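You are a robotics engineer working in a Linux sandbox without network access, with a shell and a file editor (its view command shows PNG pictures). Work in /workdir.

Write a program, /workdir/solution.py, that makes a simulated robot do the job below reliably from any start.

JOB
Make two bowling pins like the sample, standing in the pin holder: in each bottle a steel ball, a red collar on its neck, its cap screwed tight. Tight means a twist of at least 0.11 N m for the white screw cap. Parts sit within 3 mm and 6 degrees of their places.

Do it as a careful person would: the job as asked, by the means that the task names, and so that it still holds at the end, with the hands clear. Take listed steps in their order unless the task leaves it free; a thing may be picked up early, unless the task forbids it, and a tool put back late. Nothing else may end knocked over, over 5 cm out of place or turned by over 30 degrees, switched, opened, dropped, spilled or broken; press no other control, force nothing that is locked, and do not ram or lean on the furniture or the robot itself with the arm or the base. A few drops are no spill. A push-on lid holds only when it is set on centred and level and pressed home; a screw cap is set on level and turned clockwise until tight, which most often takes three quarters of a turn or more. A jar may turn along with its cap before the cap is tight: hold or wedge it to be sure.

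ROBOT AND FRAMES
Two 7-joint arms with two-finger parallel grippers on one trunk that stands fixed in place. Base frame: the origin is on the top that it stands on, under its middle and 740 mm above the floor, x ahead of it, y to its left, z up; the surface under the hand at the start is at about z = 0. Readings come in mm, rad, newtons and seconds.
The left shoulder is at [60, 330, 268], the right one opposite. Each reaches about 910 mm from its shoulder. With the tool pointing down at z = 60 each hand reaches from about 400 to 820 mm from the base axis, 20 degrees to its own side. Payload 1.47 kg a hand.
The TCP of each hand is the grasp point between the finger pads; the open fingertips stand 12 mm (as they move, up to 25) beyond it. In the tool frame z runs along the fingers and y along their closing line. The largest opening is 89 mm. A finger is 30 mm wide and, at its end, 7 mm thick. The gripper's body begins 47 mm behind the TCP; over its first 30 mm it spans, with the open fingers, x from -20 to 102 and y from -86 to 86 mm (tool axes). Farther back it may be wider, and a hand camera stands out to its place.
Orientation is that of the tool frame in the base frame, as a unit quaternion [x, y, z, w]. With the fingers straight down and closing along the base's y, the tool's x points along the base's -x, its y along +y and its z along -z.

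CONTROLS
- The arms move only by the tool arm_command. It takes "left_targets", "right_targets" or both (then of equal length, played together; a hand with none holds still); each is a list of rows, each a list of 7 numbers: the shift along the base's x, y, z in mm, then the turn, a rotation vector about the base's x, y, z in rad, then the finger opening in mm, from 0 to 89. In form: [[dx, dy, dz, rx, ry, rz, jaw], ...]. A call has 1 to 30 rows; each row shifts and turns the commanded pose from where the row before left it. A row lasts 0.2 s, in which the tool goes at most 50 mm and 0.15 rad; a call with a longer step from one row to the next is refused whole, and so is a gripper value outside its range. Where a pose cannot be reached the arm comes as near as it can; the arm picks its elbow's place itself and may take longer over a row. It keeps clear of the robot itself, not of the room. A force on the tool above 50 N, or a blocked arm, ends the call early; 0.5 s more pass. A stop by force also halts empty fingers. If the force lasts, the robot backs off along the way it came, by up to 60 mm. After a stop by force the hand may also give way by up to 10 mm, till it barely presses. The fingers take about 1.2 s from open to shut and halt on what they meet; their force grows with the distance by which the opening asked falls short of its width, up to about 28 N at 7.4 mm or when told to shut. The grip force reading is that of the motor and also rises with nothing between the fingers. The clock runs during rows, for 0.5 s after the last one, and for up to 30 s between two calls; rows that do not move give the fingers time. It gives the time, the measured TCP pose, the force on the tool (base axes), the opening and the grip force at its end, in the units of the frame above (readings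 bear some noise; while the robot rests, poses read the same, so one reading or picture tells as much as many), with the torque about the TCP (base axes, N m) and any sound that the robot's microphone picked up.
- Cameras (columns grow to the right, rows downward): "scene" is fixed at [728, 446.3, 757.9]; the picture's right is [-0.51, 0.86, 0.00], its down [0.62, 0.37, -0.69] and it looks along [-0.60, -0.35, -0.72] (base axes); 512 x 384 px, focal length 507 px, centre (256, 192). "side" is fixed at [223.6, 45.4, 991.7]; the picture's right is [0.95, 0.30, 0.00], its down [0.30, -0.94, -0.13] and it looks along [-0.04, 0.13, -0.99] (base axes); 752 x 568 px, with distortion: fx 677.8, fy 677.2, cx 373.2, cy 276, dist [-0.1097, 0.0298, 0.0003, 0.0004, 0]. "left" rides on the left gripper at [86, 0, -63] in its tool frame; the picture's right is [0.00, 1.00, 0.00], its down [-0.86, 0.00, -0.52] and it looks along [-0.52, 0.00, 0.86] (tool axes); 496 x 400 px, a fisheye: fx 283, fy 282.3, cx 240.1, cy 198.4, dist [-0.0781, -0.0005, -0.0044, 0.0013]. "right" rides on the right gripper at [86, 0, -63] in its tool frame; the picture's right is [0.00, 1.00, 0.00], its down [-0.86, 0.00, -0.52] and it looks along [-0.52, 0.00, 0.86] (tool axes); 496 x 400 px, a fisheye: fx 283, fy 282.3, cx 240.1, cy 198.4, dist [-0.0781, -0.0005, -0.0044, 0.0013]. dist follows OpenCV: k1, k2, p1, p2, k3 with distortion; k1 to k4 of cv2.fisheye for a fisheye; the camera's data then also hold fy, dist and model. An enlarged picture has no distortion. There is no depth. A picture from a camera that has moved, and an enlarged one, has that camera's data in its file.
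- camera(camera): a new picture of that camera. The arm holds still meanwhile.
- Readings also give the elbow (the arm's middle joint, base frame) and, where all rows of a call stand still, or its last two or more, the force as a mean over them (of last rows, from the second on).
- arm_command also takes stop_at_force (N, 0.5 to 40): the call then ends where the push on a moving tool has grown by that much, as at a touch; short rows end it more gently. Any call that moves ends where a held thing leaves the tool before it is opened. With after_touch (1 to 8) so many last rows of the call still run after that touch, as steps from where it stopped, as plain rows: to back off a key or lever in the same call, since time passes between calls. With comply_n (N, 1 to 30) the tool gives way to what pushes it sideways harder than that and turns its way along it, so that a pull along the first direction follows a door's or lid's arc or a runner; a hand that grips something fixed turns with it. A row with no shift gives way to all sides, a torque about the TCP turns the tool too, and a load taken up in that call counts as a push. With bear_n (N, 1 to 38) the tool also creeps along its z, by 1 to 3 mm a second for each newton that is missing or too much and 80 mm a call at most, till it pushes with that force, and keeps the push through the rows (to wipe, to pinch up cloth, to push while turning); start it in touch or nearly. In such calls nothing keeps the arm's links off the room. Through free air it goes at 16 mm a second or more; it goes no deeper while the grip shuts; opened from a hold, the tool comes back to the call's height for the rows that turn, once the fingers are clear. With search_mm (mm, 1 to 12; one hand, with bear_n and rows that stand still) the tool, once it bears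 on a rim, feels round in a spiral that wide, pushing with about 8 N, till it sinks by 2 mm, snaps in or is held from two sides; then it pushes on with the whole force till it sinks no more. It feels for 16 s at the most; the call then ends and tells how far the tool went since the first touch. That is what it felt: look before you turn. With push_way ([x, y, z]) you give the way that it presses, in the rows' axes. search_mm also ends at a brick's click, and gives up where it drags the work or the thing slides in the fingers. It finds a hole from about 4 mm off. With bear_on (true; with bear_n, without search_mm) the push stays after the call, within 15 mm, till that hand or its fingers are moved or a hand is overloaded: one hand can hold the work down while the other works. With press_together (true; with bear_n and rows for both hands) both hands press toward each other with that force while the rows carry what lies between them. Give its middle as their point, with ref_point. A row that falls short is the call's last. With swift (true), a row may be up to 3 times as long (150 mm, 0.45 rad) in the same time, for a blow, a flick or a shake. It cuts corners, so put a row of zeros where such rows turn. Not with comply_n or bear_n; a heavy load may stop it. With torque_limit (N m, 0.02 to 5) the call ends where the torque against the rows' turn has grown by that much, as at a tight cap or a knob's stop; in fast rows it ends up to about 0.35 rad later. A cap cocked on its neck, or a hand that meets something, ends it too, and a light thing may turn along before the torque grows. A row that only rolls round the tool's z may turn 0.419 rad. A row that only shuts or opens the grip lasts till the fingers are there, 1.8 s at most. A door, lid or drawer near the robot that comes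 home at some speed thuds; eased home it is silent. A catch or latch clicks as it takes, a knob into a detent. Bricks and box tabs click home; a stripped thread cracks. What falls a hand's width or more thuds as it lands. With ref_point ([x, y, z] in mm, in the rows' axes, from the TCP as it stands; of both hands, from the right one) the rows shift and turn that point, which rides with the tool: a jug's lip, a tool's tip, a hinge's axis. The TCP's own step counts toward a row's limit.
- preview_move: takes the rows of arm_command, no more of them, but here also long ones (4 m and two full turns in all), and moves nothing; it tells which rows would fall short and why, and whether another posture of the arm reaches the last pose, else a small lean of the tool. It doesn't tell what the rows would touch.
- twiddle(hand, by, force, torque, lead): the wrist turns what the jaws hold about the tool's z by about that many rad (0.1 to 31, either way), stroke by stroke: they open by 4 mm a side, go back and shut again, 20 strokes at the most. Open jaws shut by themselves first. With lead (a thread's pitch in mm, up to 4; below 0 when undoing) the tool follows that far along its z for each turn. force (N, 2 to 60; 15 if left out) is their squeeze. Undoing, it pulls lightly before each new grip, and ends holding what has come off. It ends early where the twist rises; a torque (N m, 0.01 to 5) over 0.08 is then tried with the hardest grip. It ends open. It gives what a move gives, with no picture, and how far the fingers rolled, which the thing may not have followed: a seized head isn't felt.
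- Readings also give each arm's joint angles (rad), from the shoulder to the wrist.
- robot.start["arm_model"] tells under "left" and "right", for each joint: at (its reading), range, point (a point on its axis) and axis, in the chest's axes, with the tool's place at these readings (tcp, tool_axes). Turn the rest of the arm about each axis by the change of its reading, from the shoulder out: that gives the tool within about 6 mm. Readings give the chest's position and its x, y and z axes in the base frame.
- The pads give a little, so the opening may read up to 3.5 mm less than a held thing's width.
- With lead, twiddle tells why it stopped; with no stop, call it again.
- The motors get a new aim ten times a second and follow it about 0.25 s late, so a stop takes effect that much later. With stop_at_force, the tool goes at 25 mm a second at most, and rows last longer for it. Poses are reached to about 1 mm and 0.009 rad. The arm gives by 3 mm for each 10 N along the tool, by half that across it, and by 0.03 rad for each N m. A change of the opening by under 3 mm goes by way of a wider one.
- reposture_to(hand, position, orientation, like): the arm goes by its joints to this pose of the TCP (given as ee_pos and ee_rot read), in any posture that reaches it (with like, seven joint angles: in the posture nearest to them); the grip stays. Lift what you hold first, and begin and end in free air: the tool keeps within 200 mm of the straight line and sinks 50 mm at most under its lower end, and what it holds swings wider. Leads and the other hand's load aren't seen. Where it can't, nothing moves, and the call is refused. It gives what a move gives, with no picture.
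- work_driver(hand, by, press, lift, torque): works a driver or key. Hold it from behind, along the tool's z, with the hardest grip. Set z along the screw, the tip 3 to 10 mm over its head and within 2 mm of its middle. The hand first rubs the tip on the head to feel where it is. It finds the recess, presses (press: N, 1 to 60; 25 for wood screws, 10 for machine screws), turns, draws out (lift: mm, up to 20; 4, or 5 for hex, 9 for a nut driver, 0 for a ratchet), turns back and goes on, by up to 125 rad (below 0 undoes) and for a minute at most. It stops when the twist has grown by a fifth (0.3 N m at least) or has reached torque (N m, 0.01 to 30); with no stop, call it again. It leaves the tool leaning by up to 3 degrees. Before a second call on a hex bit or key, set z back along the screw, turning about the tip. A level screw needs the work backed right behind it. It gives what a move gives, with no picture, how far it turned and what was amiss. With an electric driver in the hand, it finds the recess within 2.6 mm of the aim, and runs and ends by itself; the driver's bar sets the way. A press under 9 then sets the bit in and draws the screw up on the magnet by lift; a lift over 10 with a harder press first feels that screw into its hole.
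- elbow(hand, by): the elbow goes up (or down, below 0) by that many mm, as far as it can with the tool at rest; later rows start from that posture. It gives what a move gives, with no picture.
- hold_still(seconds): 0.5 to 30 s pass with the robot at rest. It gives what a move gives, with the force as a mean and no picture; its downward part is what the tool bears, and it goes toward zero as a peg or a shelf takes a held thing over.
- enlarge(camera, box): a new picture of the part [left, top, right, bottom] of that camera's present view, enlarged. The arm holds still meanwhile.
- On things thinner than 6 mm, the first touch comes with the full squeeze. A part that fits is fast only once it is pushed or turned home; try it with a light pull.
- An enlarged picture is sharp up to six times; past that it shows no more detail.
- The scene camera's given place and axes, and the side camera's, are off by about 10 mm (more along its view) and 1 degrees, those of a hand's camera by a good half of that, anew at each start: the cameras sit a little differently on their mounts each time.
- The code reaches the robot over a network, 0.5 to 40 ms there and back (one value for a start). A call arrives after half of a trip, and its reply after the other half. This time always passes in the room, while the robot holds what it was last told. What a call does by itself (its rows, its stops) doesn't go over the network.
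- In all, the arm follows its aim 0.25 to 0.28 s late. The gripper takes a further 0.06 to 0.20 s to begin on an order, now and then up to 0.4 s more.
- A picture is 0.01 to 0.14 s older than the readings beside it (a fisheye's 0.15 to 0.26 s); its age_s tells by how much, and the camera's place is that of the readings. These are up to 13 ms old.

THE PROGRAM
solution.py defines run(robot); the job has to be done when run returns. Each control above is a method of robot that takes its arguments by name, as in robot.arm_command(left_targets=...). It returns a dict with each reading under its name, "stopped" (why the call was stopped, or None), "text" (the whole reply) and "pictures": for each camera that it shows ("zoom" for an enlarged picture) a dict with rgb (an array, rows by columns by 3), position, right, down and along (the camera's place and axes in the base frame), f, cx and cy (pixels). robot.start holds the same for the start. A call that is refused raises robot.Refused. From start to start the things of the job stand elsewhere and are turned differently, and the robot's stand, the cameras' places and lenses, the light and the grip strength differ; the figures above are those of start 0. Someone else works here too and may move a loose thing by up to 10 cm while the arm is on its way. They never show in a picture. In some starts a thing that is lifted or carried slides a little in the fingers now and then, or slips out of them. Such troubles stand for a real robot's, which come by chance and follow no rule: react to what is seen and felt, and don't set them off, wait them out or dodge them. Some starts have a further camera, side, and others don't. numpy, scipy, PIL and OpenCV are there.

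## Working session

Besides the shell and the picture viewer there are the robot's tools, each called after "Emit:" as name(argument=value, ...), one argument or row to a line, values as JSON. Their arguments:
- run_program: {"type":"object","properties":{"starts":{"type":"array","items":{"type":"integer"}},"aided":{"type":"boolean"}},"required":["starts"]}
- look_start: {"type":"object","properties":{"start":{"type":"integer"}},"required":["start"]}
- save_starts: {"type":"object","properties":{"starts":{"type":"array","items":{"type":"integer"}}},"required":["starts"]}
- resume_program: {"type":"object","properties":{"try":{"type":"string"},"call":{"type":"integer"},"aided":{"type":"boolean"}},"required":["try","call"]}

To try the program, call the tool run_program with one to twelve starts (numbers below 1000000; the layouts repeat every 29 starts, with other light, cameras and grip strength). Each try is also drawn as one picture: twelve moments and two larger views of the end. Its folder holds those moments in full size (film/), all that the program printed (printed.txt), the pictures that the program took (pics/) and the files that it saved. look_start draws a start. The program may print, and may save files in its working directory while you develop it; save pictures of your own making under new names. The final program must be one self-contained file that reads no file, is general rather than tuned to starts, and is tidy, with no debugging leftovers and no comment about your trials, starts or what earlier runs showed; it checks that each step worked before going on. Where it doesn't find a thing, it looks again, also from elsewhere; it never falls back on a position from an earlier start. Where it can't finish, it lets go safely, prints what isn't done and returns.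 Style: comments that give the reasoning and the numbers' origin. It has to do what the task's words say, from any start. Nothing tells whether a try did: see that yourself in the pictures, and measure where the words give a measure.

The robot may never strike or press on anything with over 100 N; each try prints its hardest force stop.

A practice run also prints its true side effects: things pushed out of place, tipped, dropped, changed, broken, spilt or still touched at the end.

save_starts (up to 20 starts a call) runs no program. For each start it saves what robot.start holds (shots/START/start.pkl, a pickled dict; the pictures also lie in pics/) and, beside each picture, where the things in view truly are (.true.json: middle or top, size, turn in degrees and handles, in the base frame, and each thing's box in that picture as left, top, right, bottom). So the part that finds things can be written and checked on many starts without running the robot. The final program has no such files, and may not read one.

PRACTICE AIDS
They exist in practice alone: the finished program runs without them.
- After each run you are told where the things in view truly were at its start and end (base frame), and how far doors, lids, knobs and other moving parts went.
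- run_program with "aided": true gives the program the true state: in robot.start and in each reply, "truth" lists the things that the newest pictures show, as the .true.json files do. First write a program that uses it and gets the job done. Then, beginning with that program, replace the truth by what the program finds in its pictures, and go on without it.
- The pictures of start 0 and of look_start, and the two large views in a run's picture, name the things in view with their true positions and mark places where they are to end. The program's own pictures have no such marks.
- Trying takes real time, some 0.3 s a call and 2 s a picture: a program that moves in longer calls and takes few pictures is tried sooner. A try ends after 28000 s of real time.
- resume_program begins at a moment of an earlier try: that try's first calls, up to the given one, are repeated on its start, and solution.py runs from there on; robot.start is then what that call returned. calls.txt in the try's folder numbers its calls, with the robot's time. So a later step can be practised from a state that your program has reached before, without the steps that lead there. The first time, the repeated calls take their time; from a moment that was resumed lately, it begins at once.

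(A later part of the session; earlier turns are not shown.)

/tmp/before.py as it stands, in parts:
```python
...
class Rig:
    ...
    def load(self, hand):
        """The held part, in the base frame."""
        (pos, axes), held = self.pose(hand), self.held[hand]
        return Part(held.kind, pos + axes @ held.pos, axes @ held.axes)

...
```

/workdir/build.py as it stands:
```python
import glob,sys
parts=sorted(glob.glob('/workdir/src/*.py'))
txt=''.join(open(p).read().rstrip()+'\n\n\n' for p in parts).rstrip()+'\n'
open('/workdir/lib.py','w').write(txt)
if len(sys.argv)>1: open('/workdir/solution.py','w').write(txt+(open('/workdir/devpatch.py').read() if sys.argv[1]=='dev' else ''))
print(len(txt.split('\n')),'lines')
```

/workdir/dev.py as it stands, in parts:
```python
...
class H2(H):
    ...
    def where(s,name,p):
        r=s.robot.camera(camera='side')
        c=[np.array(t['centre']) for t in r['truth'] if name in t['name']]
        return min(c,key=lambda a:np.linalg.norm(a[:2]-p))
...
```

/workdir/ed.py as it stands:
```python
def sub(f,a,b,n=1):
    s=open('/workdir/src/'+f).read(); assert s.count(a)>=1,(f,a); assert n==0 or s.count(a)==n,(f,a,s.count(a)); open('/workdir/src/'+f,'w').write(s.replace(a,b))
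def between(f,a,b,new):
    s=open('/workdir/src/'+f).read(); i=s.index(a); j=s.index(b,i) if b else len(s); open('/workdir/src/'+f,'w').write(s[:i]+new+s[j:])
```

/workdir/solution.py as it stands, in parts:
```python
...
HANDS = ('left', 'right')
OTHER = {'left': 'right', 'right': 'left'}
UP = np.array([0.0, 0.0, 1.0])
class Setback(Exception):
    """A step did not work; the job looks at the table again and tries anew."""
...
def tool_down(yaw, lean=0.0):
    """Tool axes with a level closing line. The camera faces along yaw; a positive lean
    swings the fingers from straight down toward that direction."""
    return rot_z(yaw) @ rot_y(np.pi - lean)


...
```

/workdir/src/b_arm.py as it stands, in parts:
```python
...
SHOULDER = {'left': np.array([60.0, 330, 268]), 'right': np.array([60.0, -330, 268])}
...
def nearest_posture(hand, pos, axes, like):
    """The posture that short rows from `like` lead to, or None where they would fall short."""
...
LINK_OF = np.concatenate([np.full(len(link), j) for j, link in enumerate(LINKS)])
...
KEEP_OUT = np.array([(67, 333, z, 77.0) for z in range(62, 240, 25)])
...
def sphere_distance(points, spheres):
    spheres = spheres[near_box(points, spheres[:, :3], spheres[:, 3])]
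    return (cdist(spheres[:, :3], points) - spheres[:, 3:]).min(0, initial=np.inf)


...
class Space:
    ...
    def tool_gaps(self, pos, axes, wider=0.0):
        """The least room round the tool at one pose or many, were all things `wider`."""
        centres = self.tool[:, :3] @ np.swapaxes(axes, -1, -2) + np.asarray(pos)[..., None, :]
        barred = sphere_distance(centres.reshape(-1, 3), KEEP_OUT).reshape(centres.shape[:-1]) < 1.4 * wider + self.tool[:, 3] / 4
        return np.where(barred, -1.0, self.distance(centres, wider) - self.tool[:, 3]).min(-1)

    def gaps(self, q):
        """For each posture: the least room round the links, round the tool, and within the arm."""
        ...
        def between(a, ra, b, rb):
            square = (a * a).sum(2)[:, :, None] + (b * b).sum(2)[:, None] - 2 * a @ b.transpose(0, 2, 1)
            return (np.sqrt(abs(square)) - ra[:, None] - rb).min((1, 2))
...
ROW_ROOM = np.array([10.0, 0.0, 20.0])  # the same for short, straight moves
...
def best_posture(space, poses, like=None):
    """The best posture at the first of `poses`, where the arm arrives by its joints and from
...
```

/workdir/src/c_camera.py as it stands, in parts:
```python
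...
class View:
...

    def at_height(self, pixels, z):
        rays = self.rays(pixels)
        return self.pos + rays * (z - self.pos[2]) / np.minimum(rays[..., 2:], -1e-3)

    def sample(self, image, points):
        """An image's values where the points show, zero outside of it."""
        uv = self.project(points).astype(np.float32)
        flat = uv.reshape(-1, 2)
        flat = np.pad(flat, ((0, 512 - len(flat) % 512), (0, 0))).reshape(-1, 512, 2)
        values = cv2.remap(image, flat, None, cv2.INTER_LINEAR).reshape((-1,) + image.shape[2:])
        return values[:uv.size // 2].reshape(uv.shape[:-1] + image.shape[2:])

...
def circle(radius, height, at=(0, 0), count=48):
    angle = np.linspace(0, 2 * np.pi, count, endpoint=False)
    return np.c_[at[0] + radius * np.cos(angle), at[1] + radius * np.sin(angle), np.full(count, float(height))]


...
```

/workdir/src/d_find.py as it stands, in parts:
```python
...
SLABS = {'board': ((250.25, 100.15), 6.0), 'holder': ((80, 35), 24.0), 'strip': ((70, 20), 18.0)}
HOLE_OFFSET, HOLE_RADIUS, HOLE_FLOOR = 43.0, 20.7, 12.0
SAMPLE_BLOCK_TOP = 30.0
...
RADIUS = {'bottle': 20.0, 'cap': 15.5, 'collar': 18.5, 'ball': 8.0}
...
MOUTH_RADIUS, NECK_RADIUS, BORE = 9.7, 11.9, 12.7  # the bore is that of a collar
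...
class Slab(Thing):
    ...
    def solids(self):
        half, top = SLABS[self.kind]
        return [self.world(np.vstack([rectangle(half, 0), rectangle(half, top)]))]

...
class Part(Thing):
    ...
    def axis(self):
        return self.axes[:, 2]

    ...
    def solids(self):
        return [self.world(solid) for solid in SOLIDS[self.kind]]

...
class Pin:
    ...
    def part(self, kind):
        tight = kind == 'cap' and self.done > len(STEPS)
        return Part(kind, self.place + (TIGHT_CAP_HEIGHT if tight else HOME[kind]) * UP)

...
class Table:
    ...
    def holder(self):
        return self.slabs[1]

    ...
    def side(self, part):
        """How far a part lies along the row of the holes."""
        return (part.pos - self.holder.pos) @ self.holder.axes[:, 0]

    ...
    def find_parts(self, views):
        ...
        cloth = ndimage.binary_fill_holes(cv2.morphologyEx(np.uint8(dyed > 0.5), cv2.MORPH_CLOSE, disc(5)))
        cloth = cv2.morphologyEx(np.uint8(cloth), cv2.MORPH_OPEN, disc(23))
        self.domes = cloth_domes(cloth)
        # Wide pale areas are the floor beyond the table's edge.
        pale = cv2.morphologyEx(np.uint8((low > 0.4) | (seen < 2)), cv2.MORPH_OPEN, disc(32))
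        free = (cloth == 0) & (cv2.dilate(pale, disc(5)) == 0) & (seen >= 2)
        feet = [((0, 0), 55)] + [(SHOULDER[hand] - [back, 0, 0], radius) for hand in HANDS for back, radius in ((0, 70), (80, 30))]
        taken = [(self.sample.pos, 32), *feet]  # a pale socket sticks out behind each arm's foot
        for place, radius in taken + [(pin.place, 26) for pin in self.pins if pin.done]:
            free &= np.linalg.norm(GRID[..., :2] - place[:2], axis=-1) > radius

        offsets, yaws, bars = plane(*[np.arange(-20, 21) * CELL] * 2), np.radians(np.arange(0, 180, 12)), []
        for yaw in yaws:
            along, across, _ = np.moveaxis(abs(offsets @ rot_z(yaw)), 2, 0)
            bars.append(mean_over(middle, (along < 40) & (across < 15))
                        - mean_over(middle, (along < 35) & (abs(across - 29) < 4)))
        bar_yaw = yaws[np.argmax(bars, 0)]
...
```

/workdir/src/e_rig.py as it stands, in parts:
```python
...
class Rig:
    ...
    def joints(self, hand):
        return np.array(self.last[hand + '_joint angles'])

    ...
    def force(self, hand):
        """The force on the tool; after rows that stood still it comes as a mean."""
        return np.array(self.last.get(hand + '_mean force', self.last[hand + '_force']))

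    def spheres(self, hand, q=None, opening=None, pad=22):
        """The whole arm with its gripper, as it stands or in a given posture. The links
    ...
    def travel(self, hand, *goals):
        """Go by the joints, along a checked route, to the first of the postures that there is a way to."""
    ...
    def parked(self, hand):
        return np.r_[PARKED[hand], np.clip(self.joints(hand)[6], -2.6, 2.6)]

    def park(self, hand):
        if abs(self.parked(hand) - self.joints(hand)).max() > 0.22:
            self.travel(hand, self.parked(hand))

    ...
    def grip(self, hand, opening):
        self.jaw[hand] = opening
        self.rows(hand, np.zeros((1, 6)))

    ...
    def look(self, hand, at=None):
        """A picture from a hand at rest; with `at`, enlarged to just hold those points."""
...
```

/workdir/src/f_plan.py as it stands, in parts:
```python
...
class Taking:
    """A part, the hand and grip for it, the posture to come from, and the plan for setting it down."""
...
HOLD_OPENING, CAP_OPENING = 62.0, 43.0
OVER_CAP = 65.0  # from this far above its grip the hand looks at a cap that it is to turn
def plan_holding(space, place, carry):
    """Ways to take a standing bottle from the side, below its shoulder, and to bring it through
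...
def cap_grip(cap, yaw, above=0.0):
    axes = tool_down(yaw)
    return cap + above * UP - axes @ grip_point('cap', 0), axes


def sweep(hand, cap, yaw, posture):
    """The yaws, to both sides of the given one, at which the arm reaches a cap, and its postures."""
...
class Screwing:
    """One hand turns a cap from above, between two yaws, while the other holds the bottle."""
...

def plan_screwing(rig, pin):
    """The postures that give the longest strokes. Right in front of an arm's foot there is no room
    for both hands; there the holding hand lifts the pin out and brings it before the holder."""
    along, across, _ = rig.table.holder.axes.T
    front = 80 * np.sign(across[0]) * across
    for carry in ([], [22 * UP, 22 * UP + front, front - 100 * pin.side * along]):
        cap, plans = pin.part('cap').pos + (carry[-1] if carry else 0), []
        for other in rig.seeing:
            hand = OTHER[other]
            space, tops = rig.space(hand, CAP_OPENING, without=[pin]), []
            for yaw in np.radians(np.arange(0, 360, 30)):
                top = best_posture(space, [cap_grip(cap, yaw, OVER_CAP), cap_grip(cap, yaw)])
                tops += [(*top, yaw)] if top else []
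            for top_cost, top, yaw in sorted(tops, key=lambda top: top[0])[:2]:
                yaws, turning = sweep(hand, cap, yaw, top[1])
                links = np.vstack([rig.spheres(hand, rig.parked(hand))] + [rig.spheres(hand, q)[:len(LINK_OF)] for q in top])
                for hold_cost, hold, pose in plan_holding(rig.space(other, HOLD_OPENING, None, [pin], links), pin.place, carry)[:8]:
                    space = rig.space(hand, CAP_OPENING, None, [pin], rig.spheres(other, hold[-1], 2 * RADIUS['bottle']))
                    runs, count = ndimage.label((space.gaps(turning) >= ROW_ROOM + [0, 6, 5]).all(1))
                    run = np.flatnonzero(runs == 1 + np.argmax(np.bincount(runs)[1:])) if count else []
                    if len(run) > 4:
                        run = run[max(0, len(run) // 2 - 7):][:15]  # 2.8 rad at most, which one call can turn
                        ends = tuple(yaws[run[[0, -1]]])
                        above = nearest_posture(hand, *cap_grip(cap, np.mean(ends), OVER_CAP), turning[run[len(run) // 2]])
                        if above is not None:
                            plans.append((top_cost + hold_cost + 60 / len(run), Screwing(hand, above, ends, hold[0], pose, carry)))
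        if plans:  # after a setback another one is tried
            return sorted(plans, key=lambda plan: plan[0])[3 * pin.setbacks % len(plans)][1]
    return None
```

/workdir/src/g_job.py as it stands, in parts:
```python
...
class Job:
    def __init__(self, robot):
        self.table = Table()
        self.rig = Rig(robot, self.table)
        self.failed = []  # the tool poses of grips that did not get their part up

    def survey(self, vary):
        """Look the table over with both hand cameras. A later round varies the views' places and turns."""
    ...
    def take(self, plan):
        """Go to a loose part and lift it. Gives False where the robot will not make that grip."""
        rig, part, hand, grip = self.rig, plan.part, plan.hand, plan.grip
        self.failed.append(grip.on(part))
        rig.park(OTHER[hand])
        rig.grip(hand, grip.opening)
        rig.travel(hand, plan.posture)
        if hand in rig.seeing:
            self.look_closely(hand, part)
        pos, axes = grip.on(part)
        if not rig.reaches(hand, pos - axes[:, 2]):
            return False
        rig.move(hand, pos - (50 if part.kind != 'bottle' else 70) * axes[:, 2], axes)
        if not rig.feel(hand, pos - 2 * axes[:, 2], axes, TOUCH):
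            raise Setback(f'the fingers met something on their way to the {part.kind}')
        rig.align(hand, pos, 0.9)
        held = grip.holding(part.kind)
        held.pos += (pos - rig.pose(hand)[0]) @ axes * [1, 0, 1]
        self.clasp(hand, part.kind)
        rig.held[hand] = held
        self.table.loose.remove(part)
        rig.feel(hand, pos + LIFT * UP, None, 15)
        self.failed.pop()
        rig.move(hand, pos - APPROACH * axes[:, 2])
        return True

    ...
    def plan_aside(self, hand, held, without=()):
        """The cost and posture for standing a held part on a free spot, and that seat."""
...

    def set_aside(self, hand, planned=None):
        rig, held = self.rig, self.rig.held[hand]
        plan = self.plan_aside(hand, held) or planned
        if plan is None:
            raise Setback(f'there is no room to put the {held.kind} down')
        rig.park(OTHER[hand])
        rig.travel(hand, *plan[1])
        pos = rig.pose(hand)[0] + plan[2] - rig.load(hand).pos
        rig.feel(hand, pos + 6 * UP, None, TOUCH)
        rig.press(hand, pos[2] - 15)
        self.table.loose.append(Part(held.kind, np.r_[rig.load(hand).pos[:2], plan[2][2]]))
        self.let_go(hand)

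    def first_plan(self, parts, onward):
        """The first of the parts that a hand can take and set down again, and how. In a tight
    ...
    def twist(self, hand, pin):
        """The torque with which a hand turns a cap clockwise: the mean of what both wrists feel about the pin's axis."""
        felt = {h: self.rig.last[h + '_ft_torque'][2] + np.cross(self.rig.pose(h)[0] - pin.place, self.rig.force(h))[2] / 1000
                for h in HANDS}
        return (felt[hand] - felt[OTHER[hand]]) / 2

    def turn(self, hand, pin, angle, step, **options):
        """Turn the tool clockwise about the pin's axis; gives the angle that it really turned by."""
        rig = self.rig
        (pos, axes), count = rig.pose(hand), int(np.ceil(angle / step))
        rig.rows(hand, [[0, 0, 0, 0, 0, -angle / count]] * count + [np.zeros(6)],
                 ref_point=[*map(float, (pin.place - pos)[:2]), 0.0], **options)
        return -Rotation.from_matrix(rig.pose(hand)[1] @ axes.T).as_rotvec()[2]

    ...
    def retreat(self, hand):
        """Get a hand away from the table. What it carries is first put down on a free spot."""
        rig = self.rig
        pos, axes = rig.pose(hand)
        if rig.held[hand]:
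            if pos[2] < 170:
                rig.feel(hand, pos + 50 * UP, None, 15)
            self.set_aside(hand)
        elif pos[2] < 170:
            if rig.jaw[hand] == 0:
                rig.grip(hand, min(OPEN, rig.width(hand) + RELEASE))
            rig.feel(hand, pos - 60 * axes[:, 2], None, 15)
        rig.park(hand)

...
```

View /workdir/runs/048_start179/film.png

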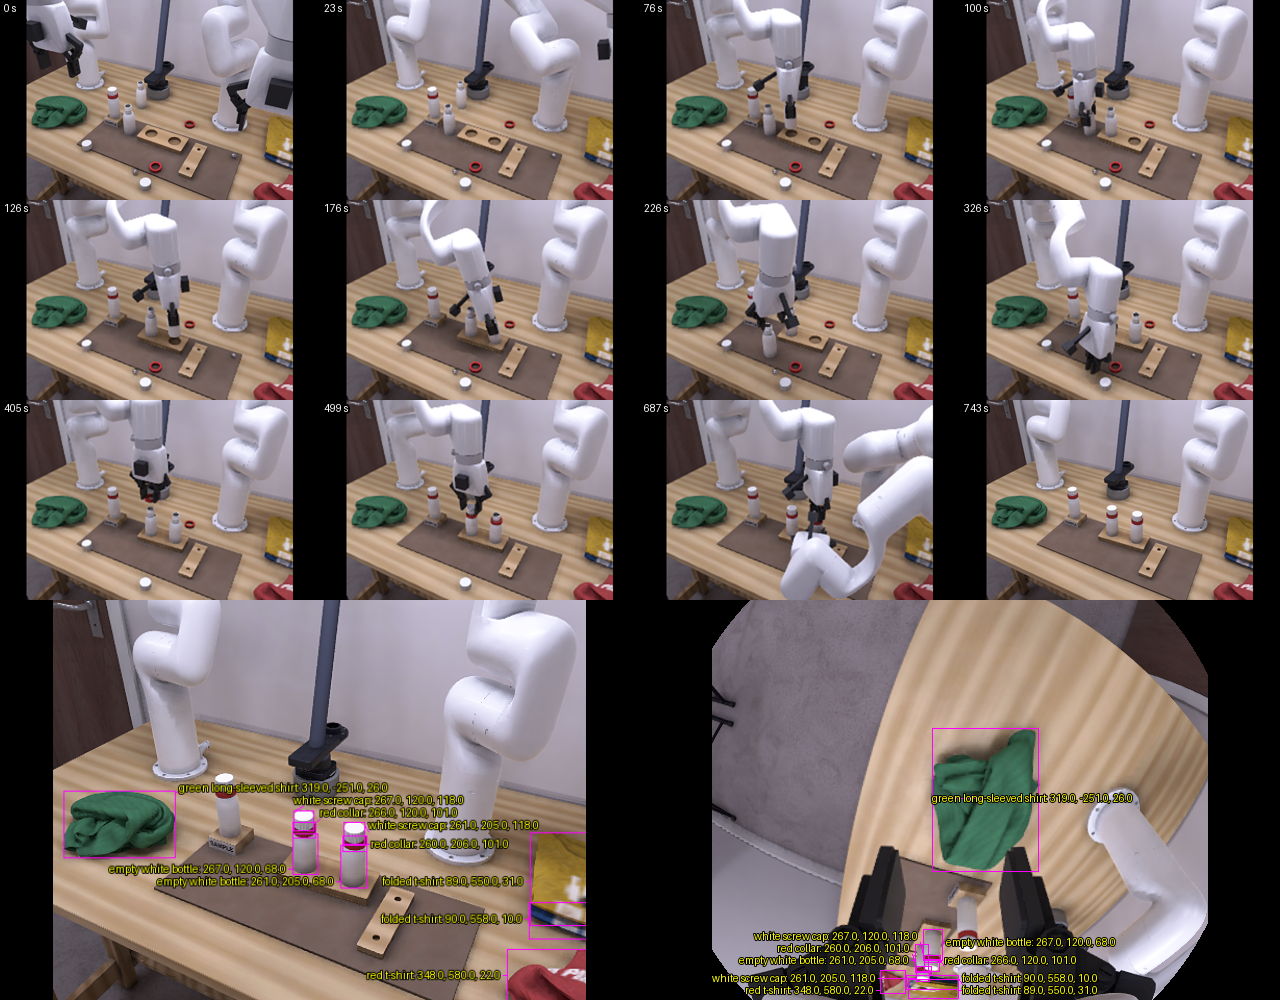

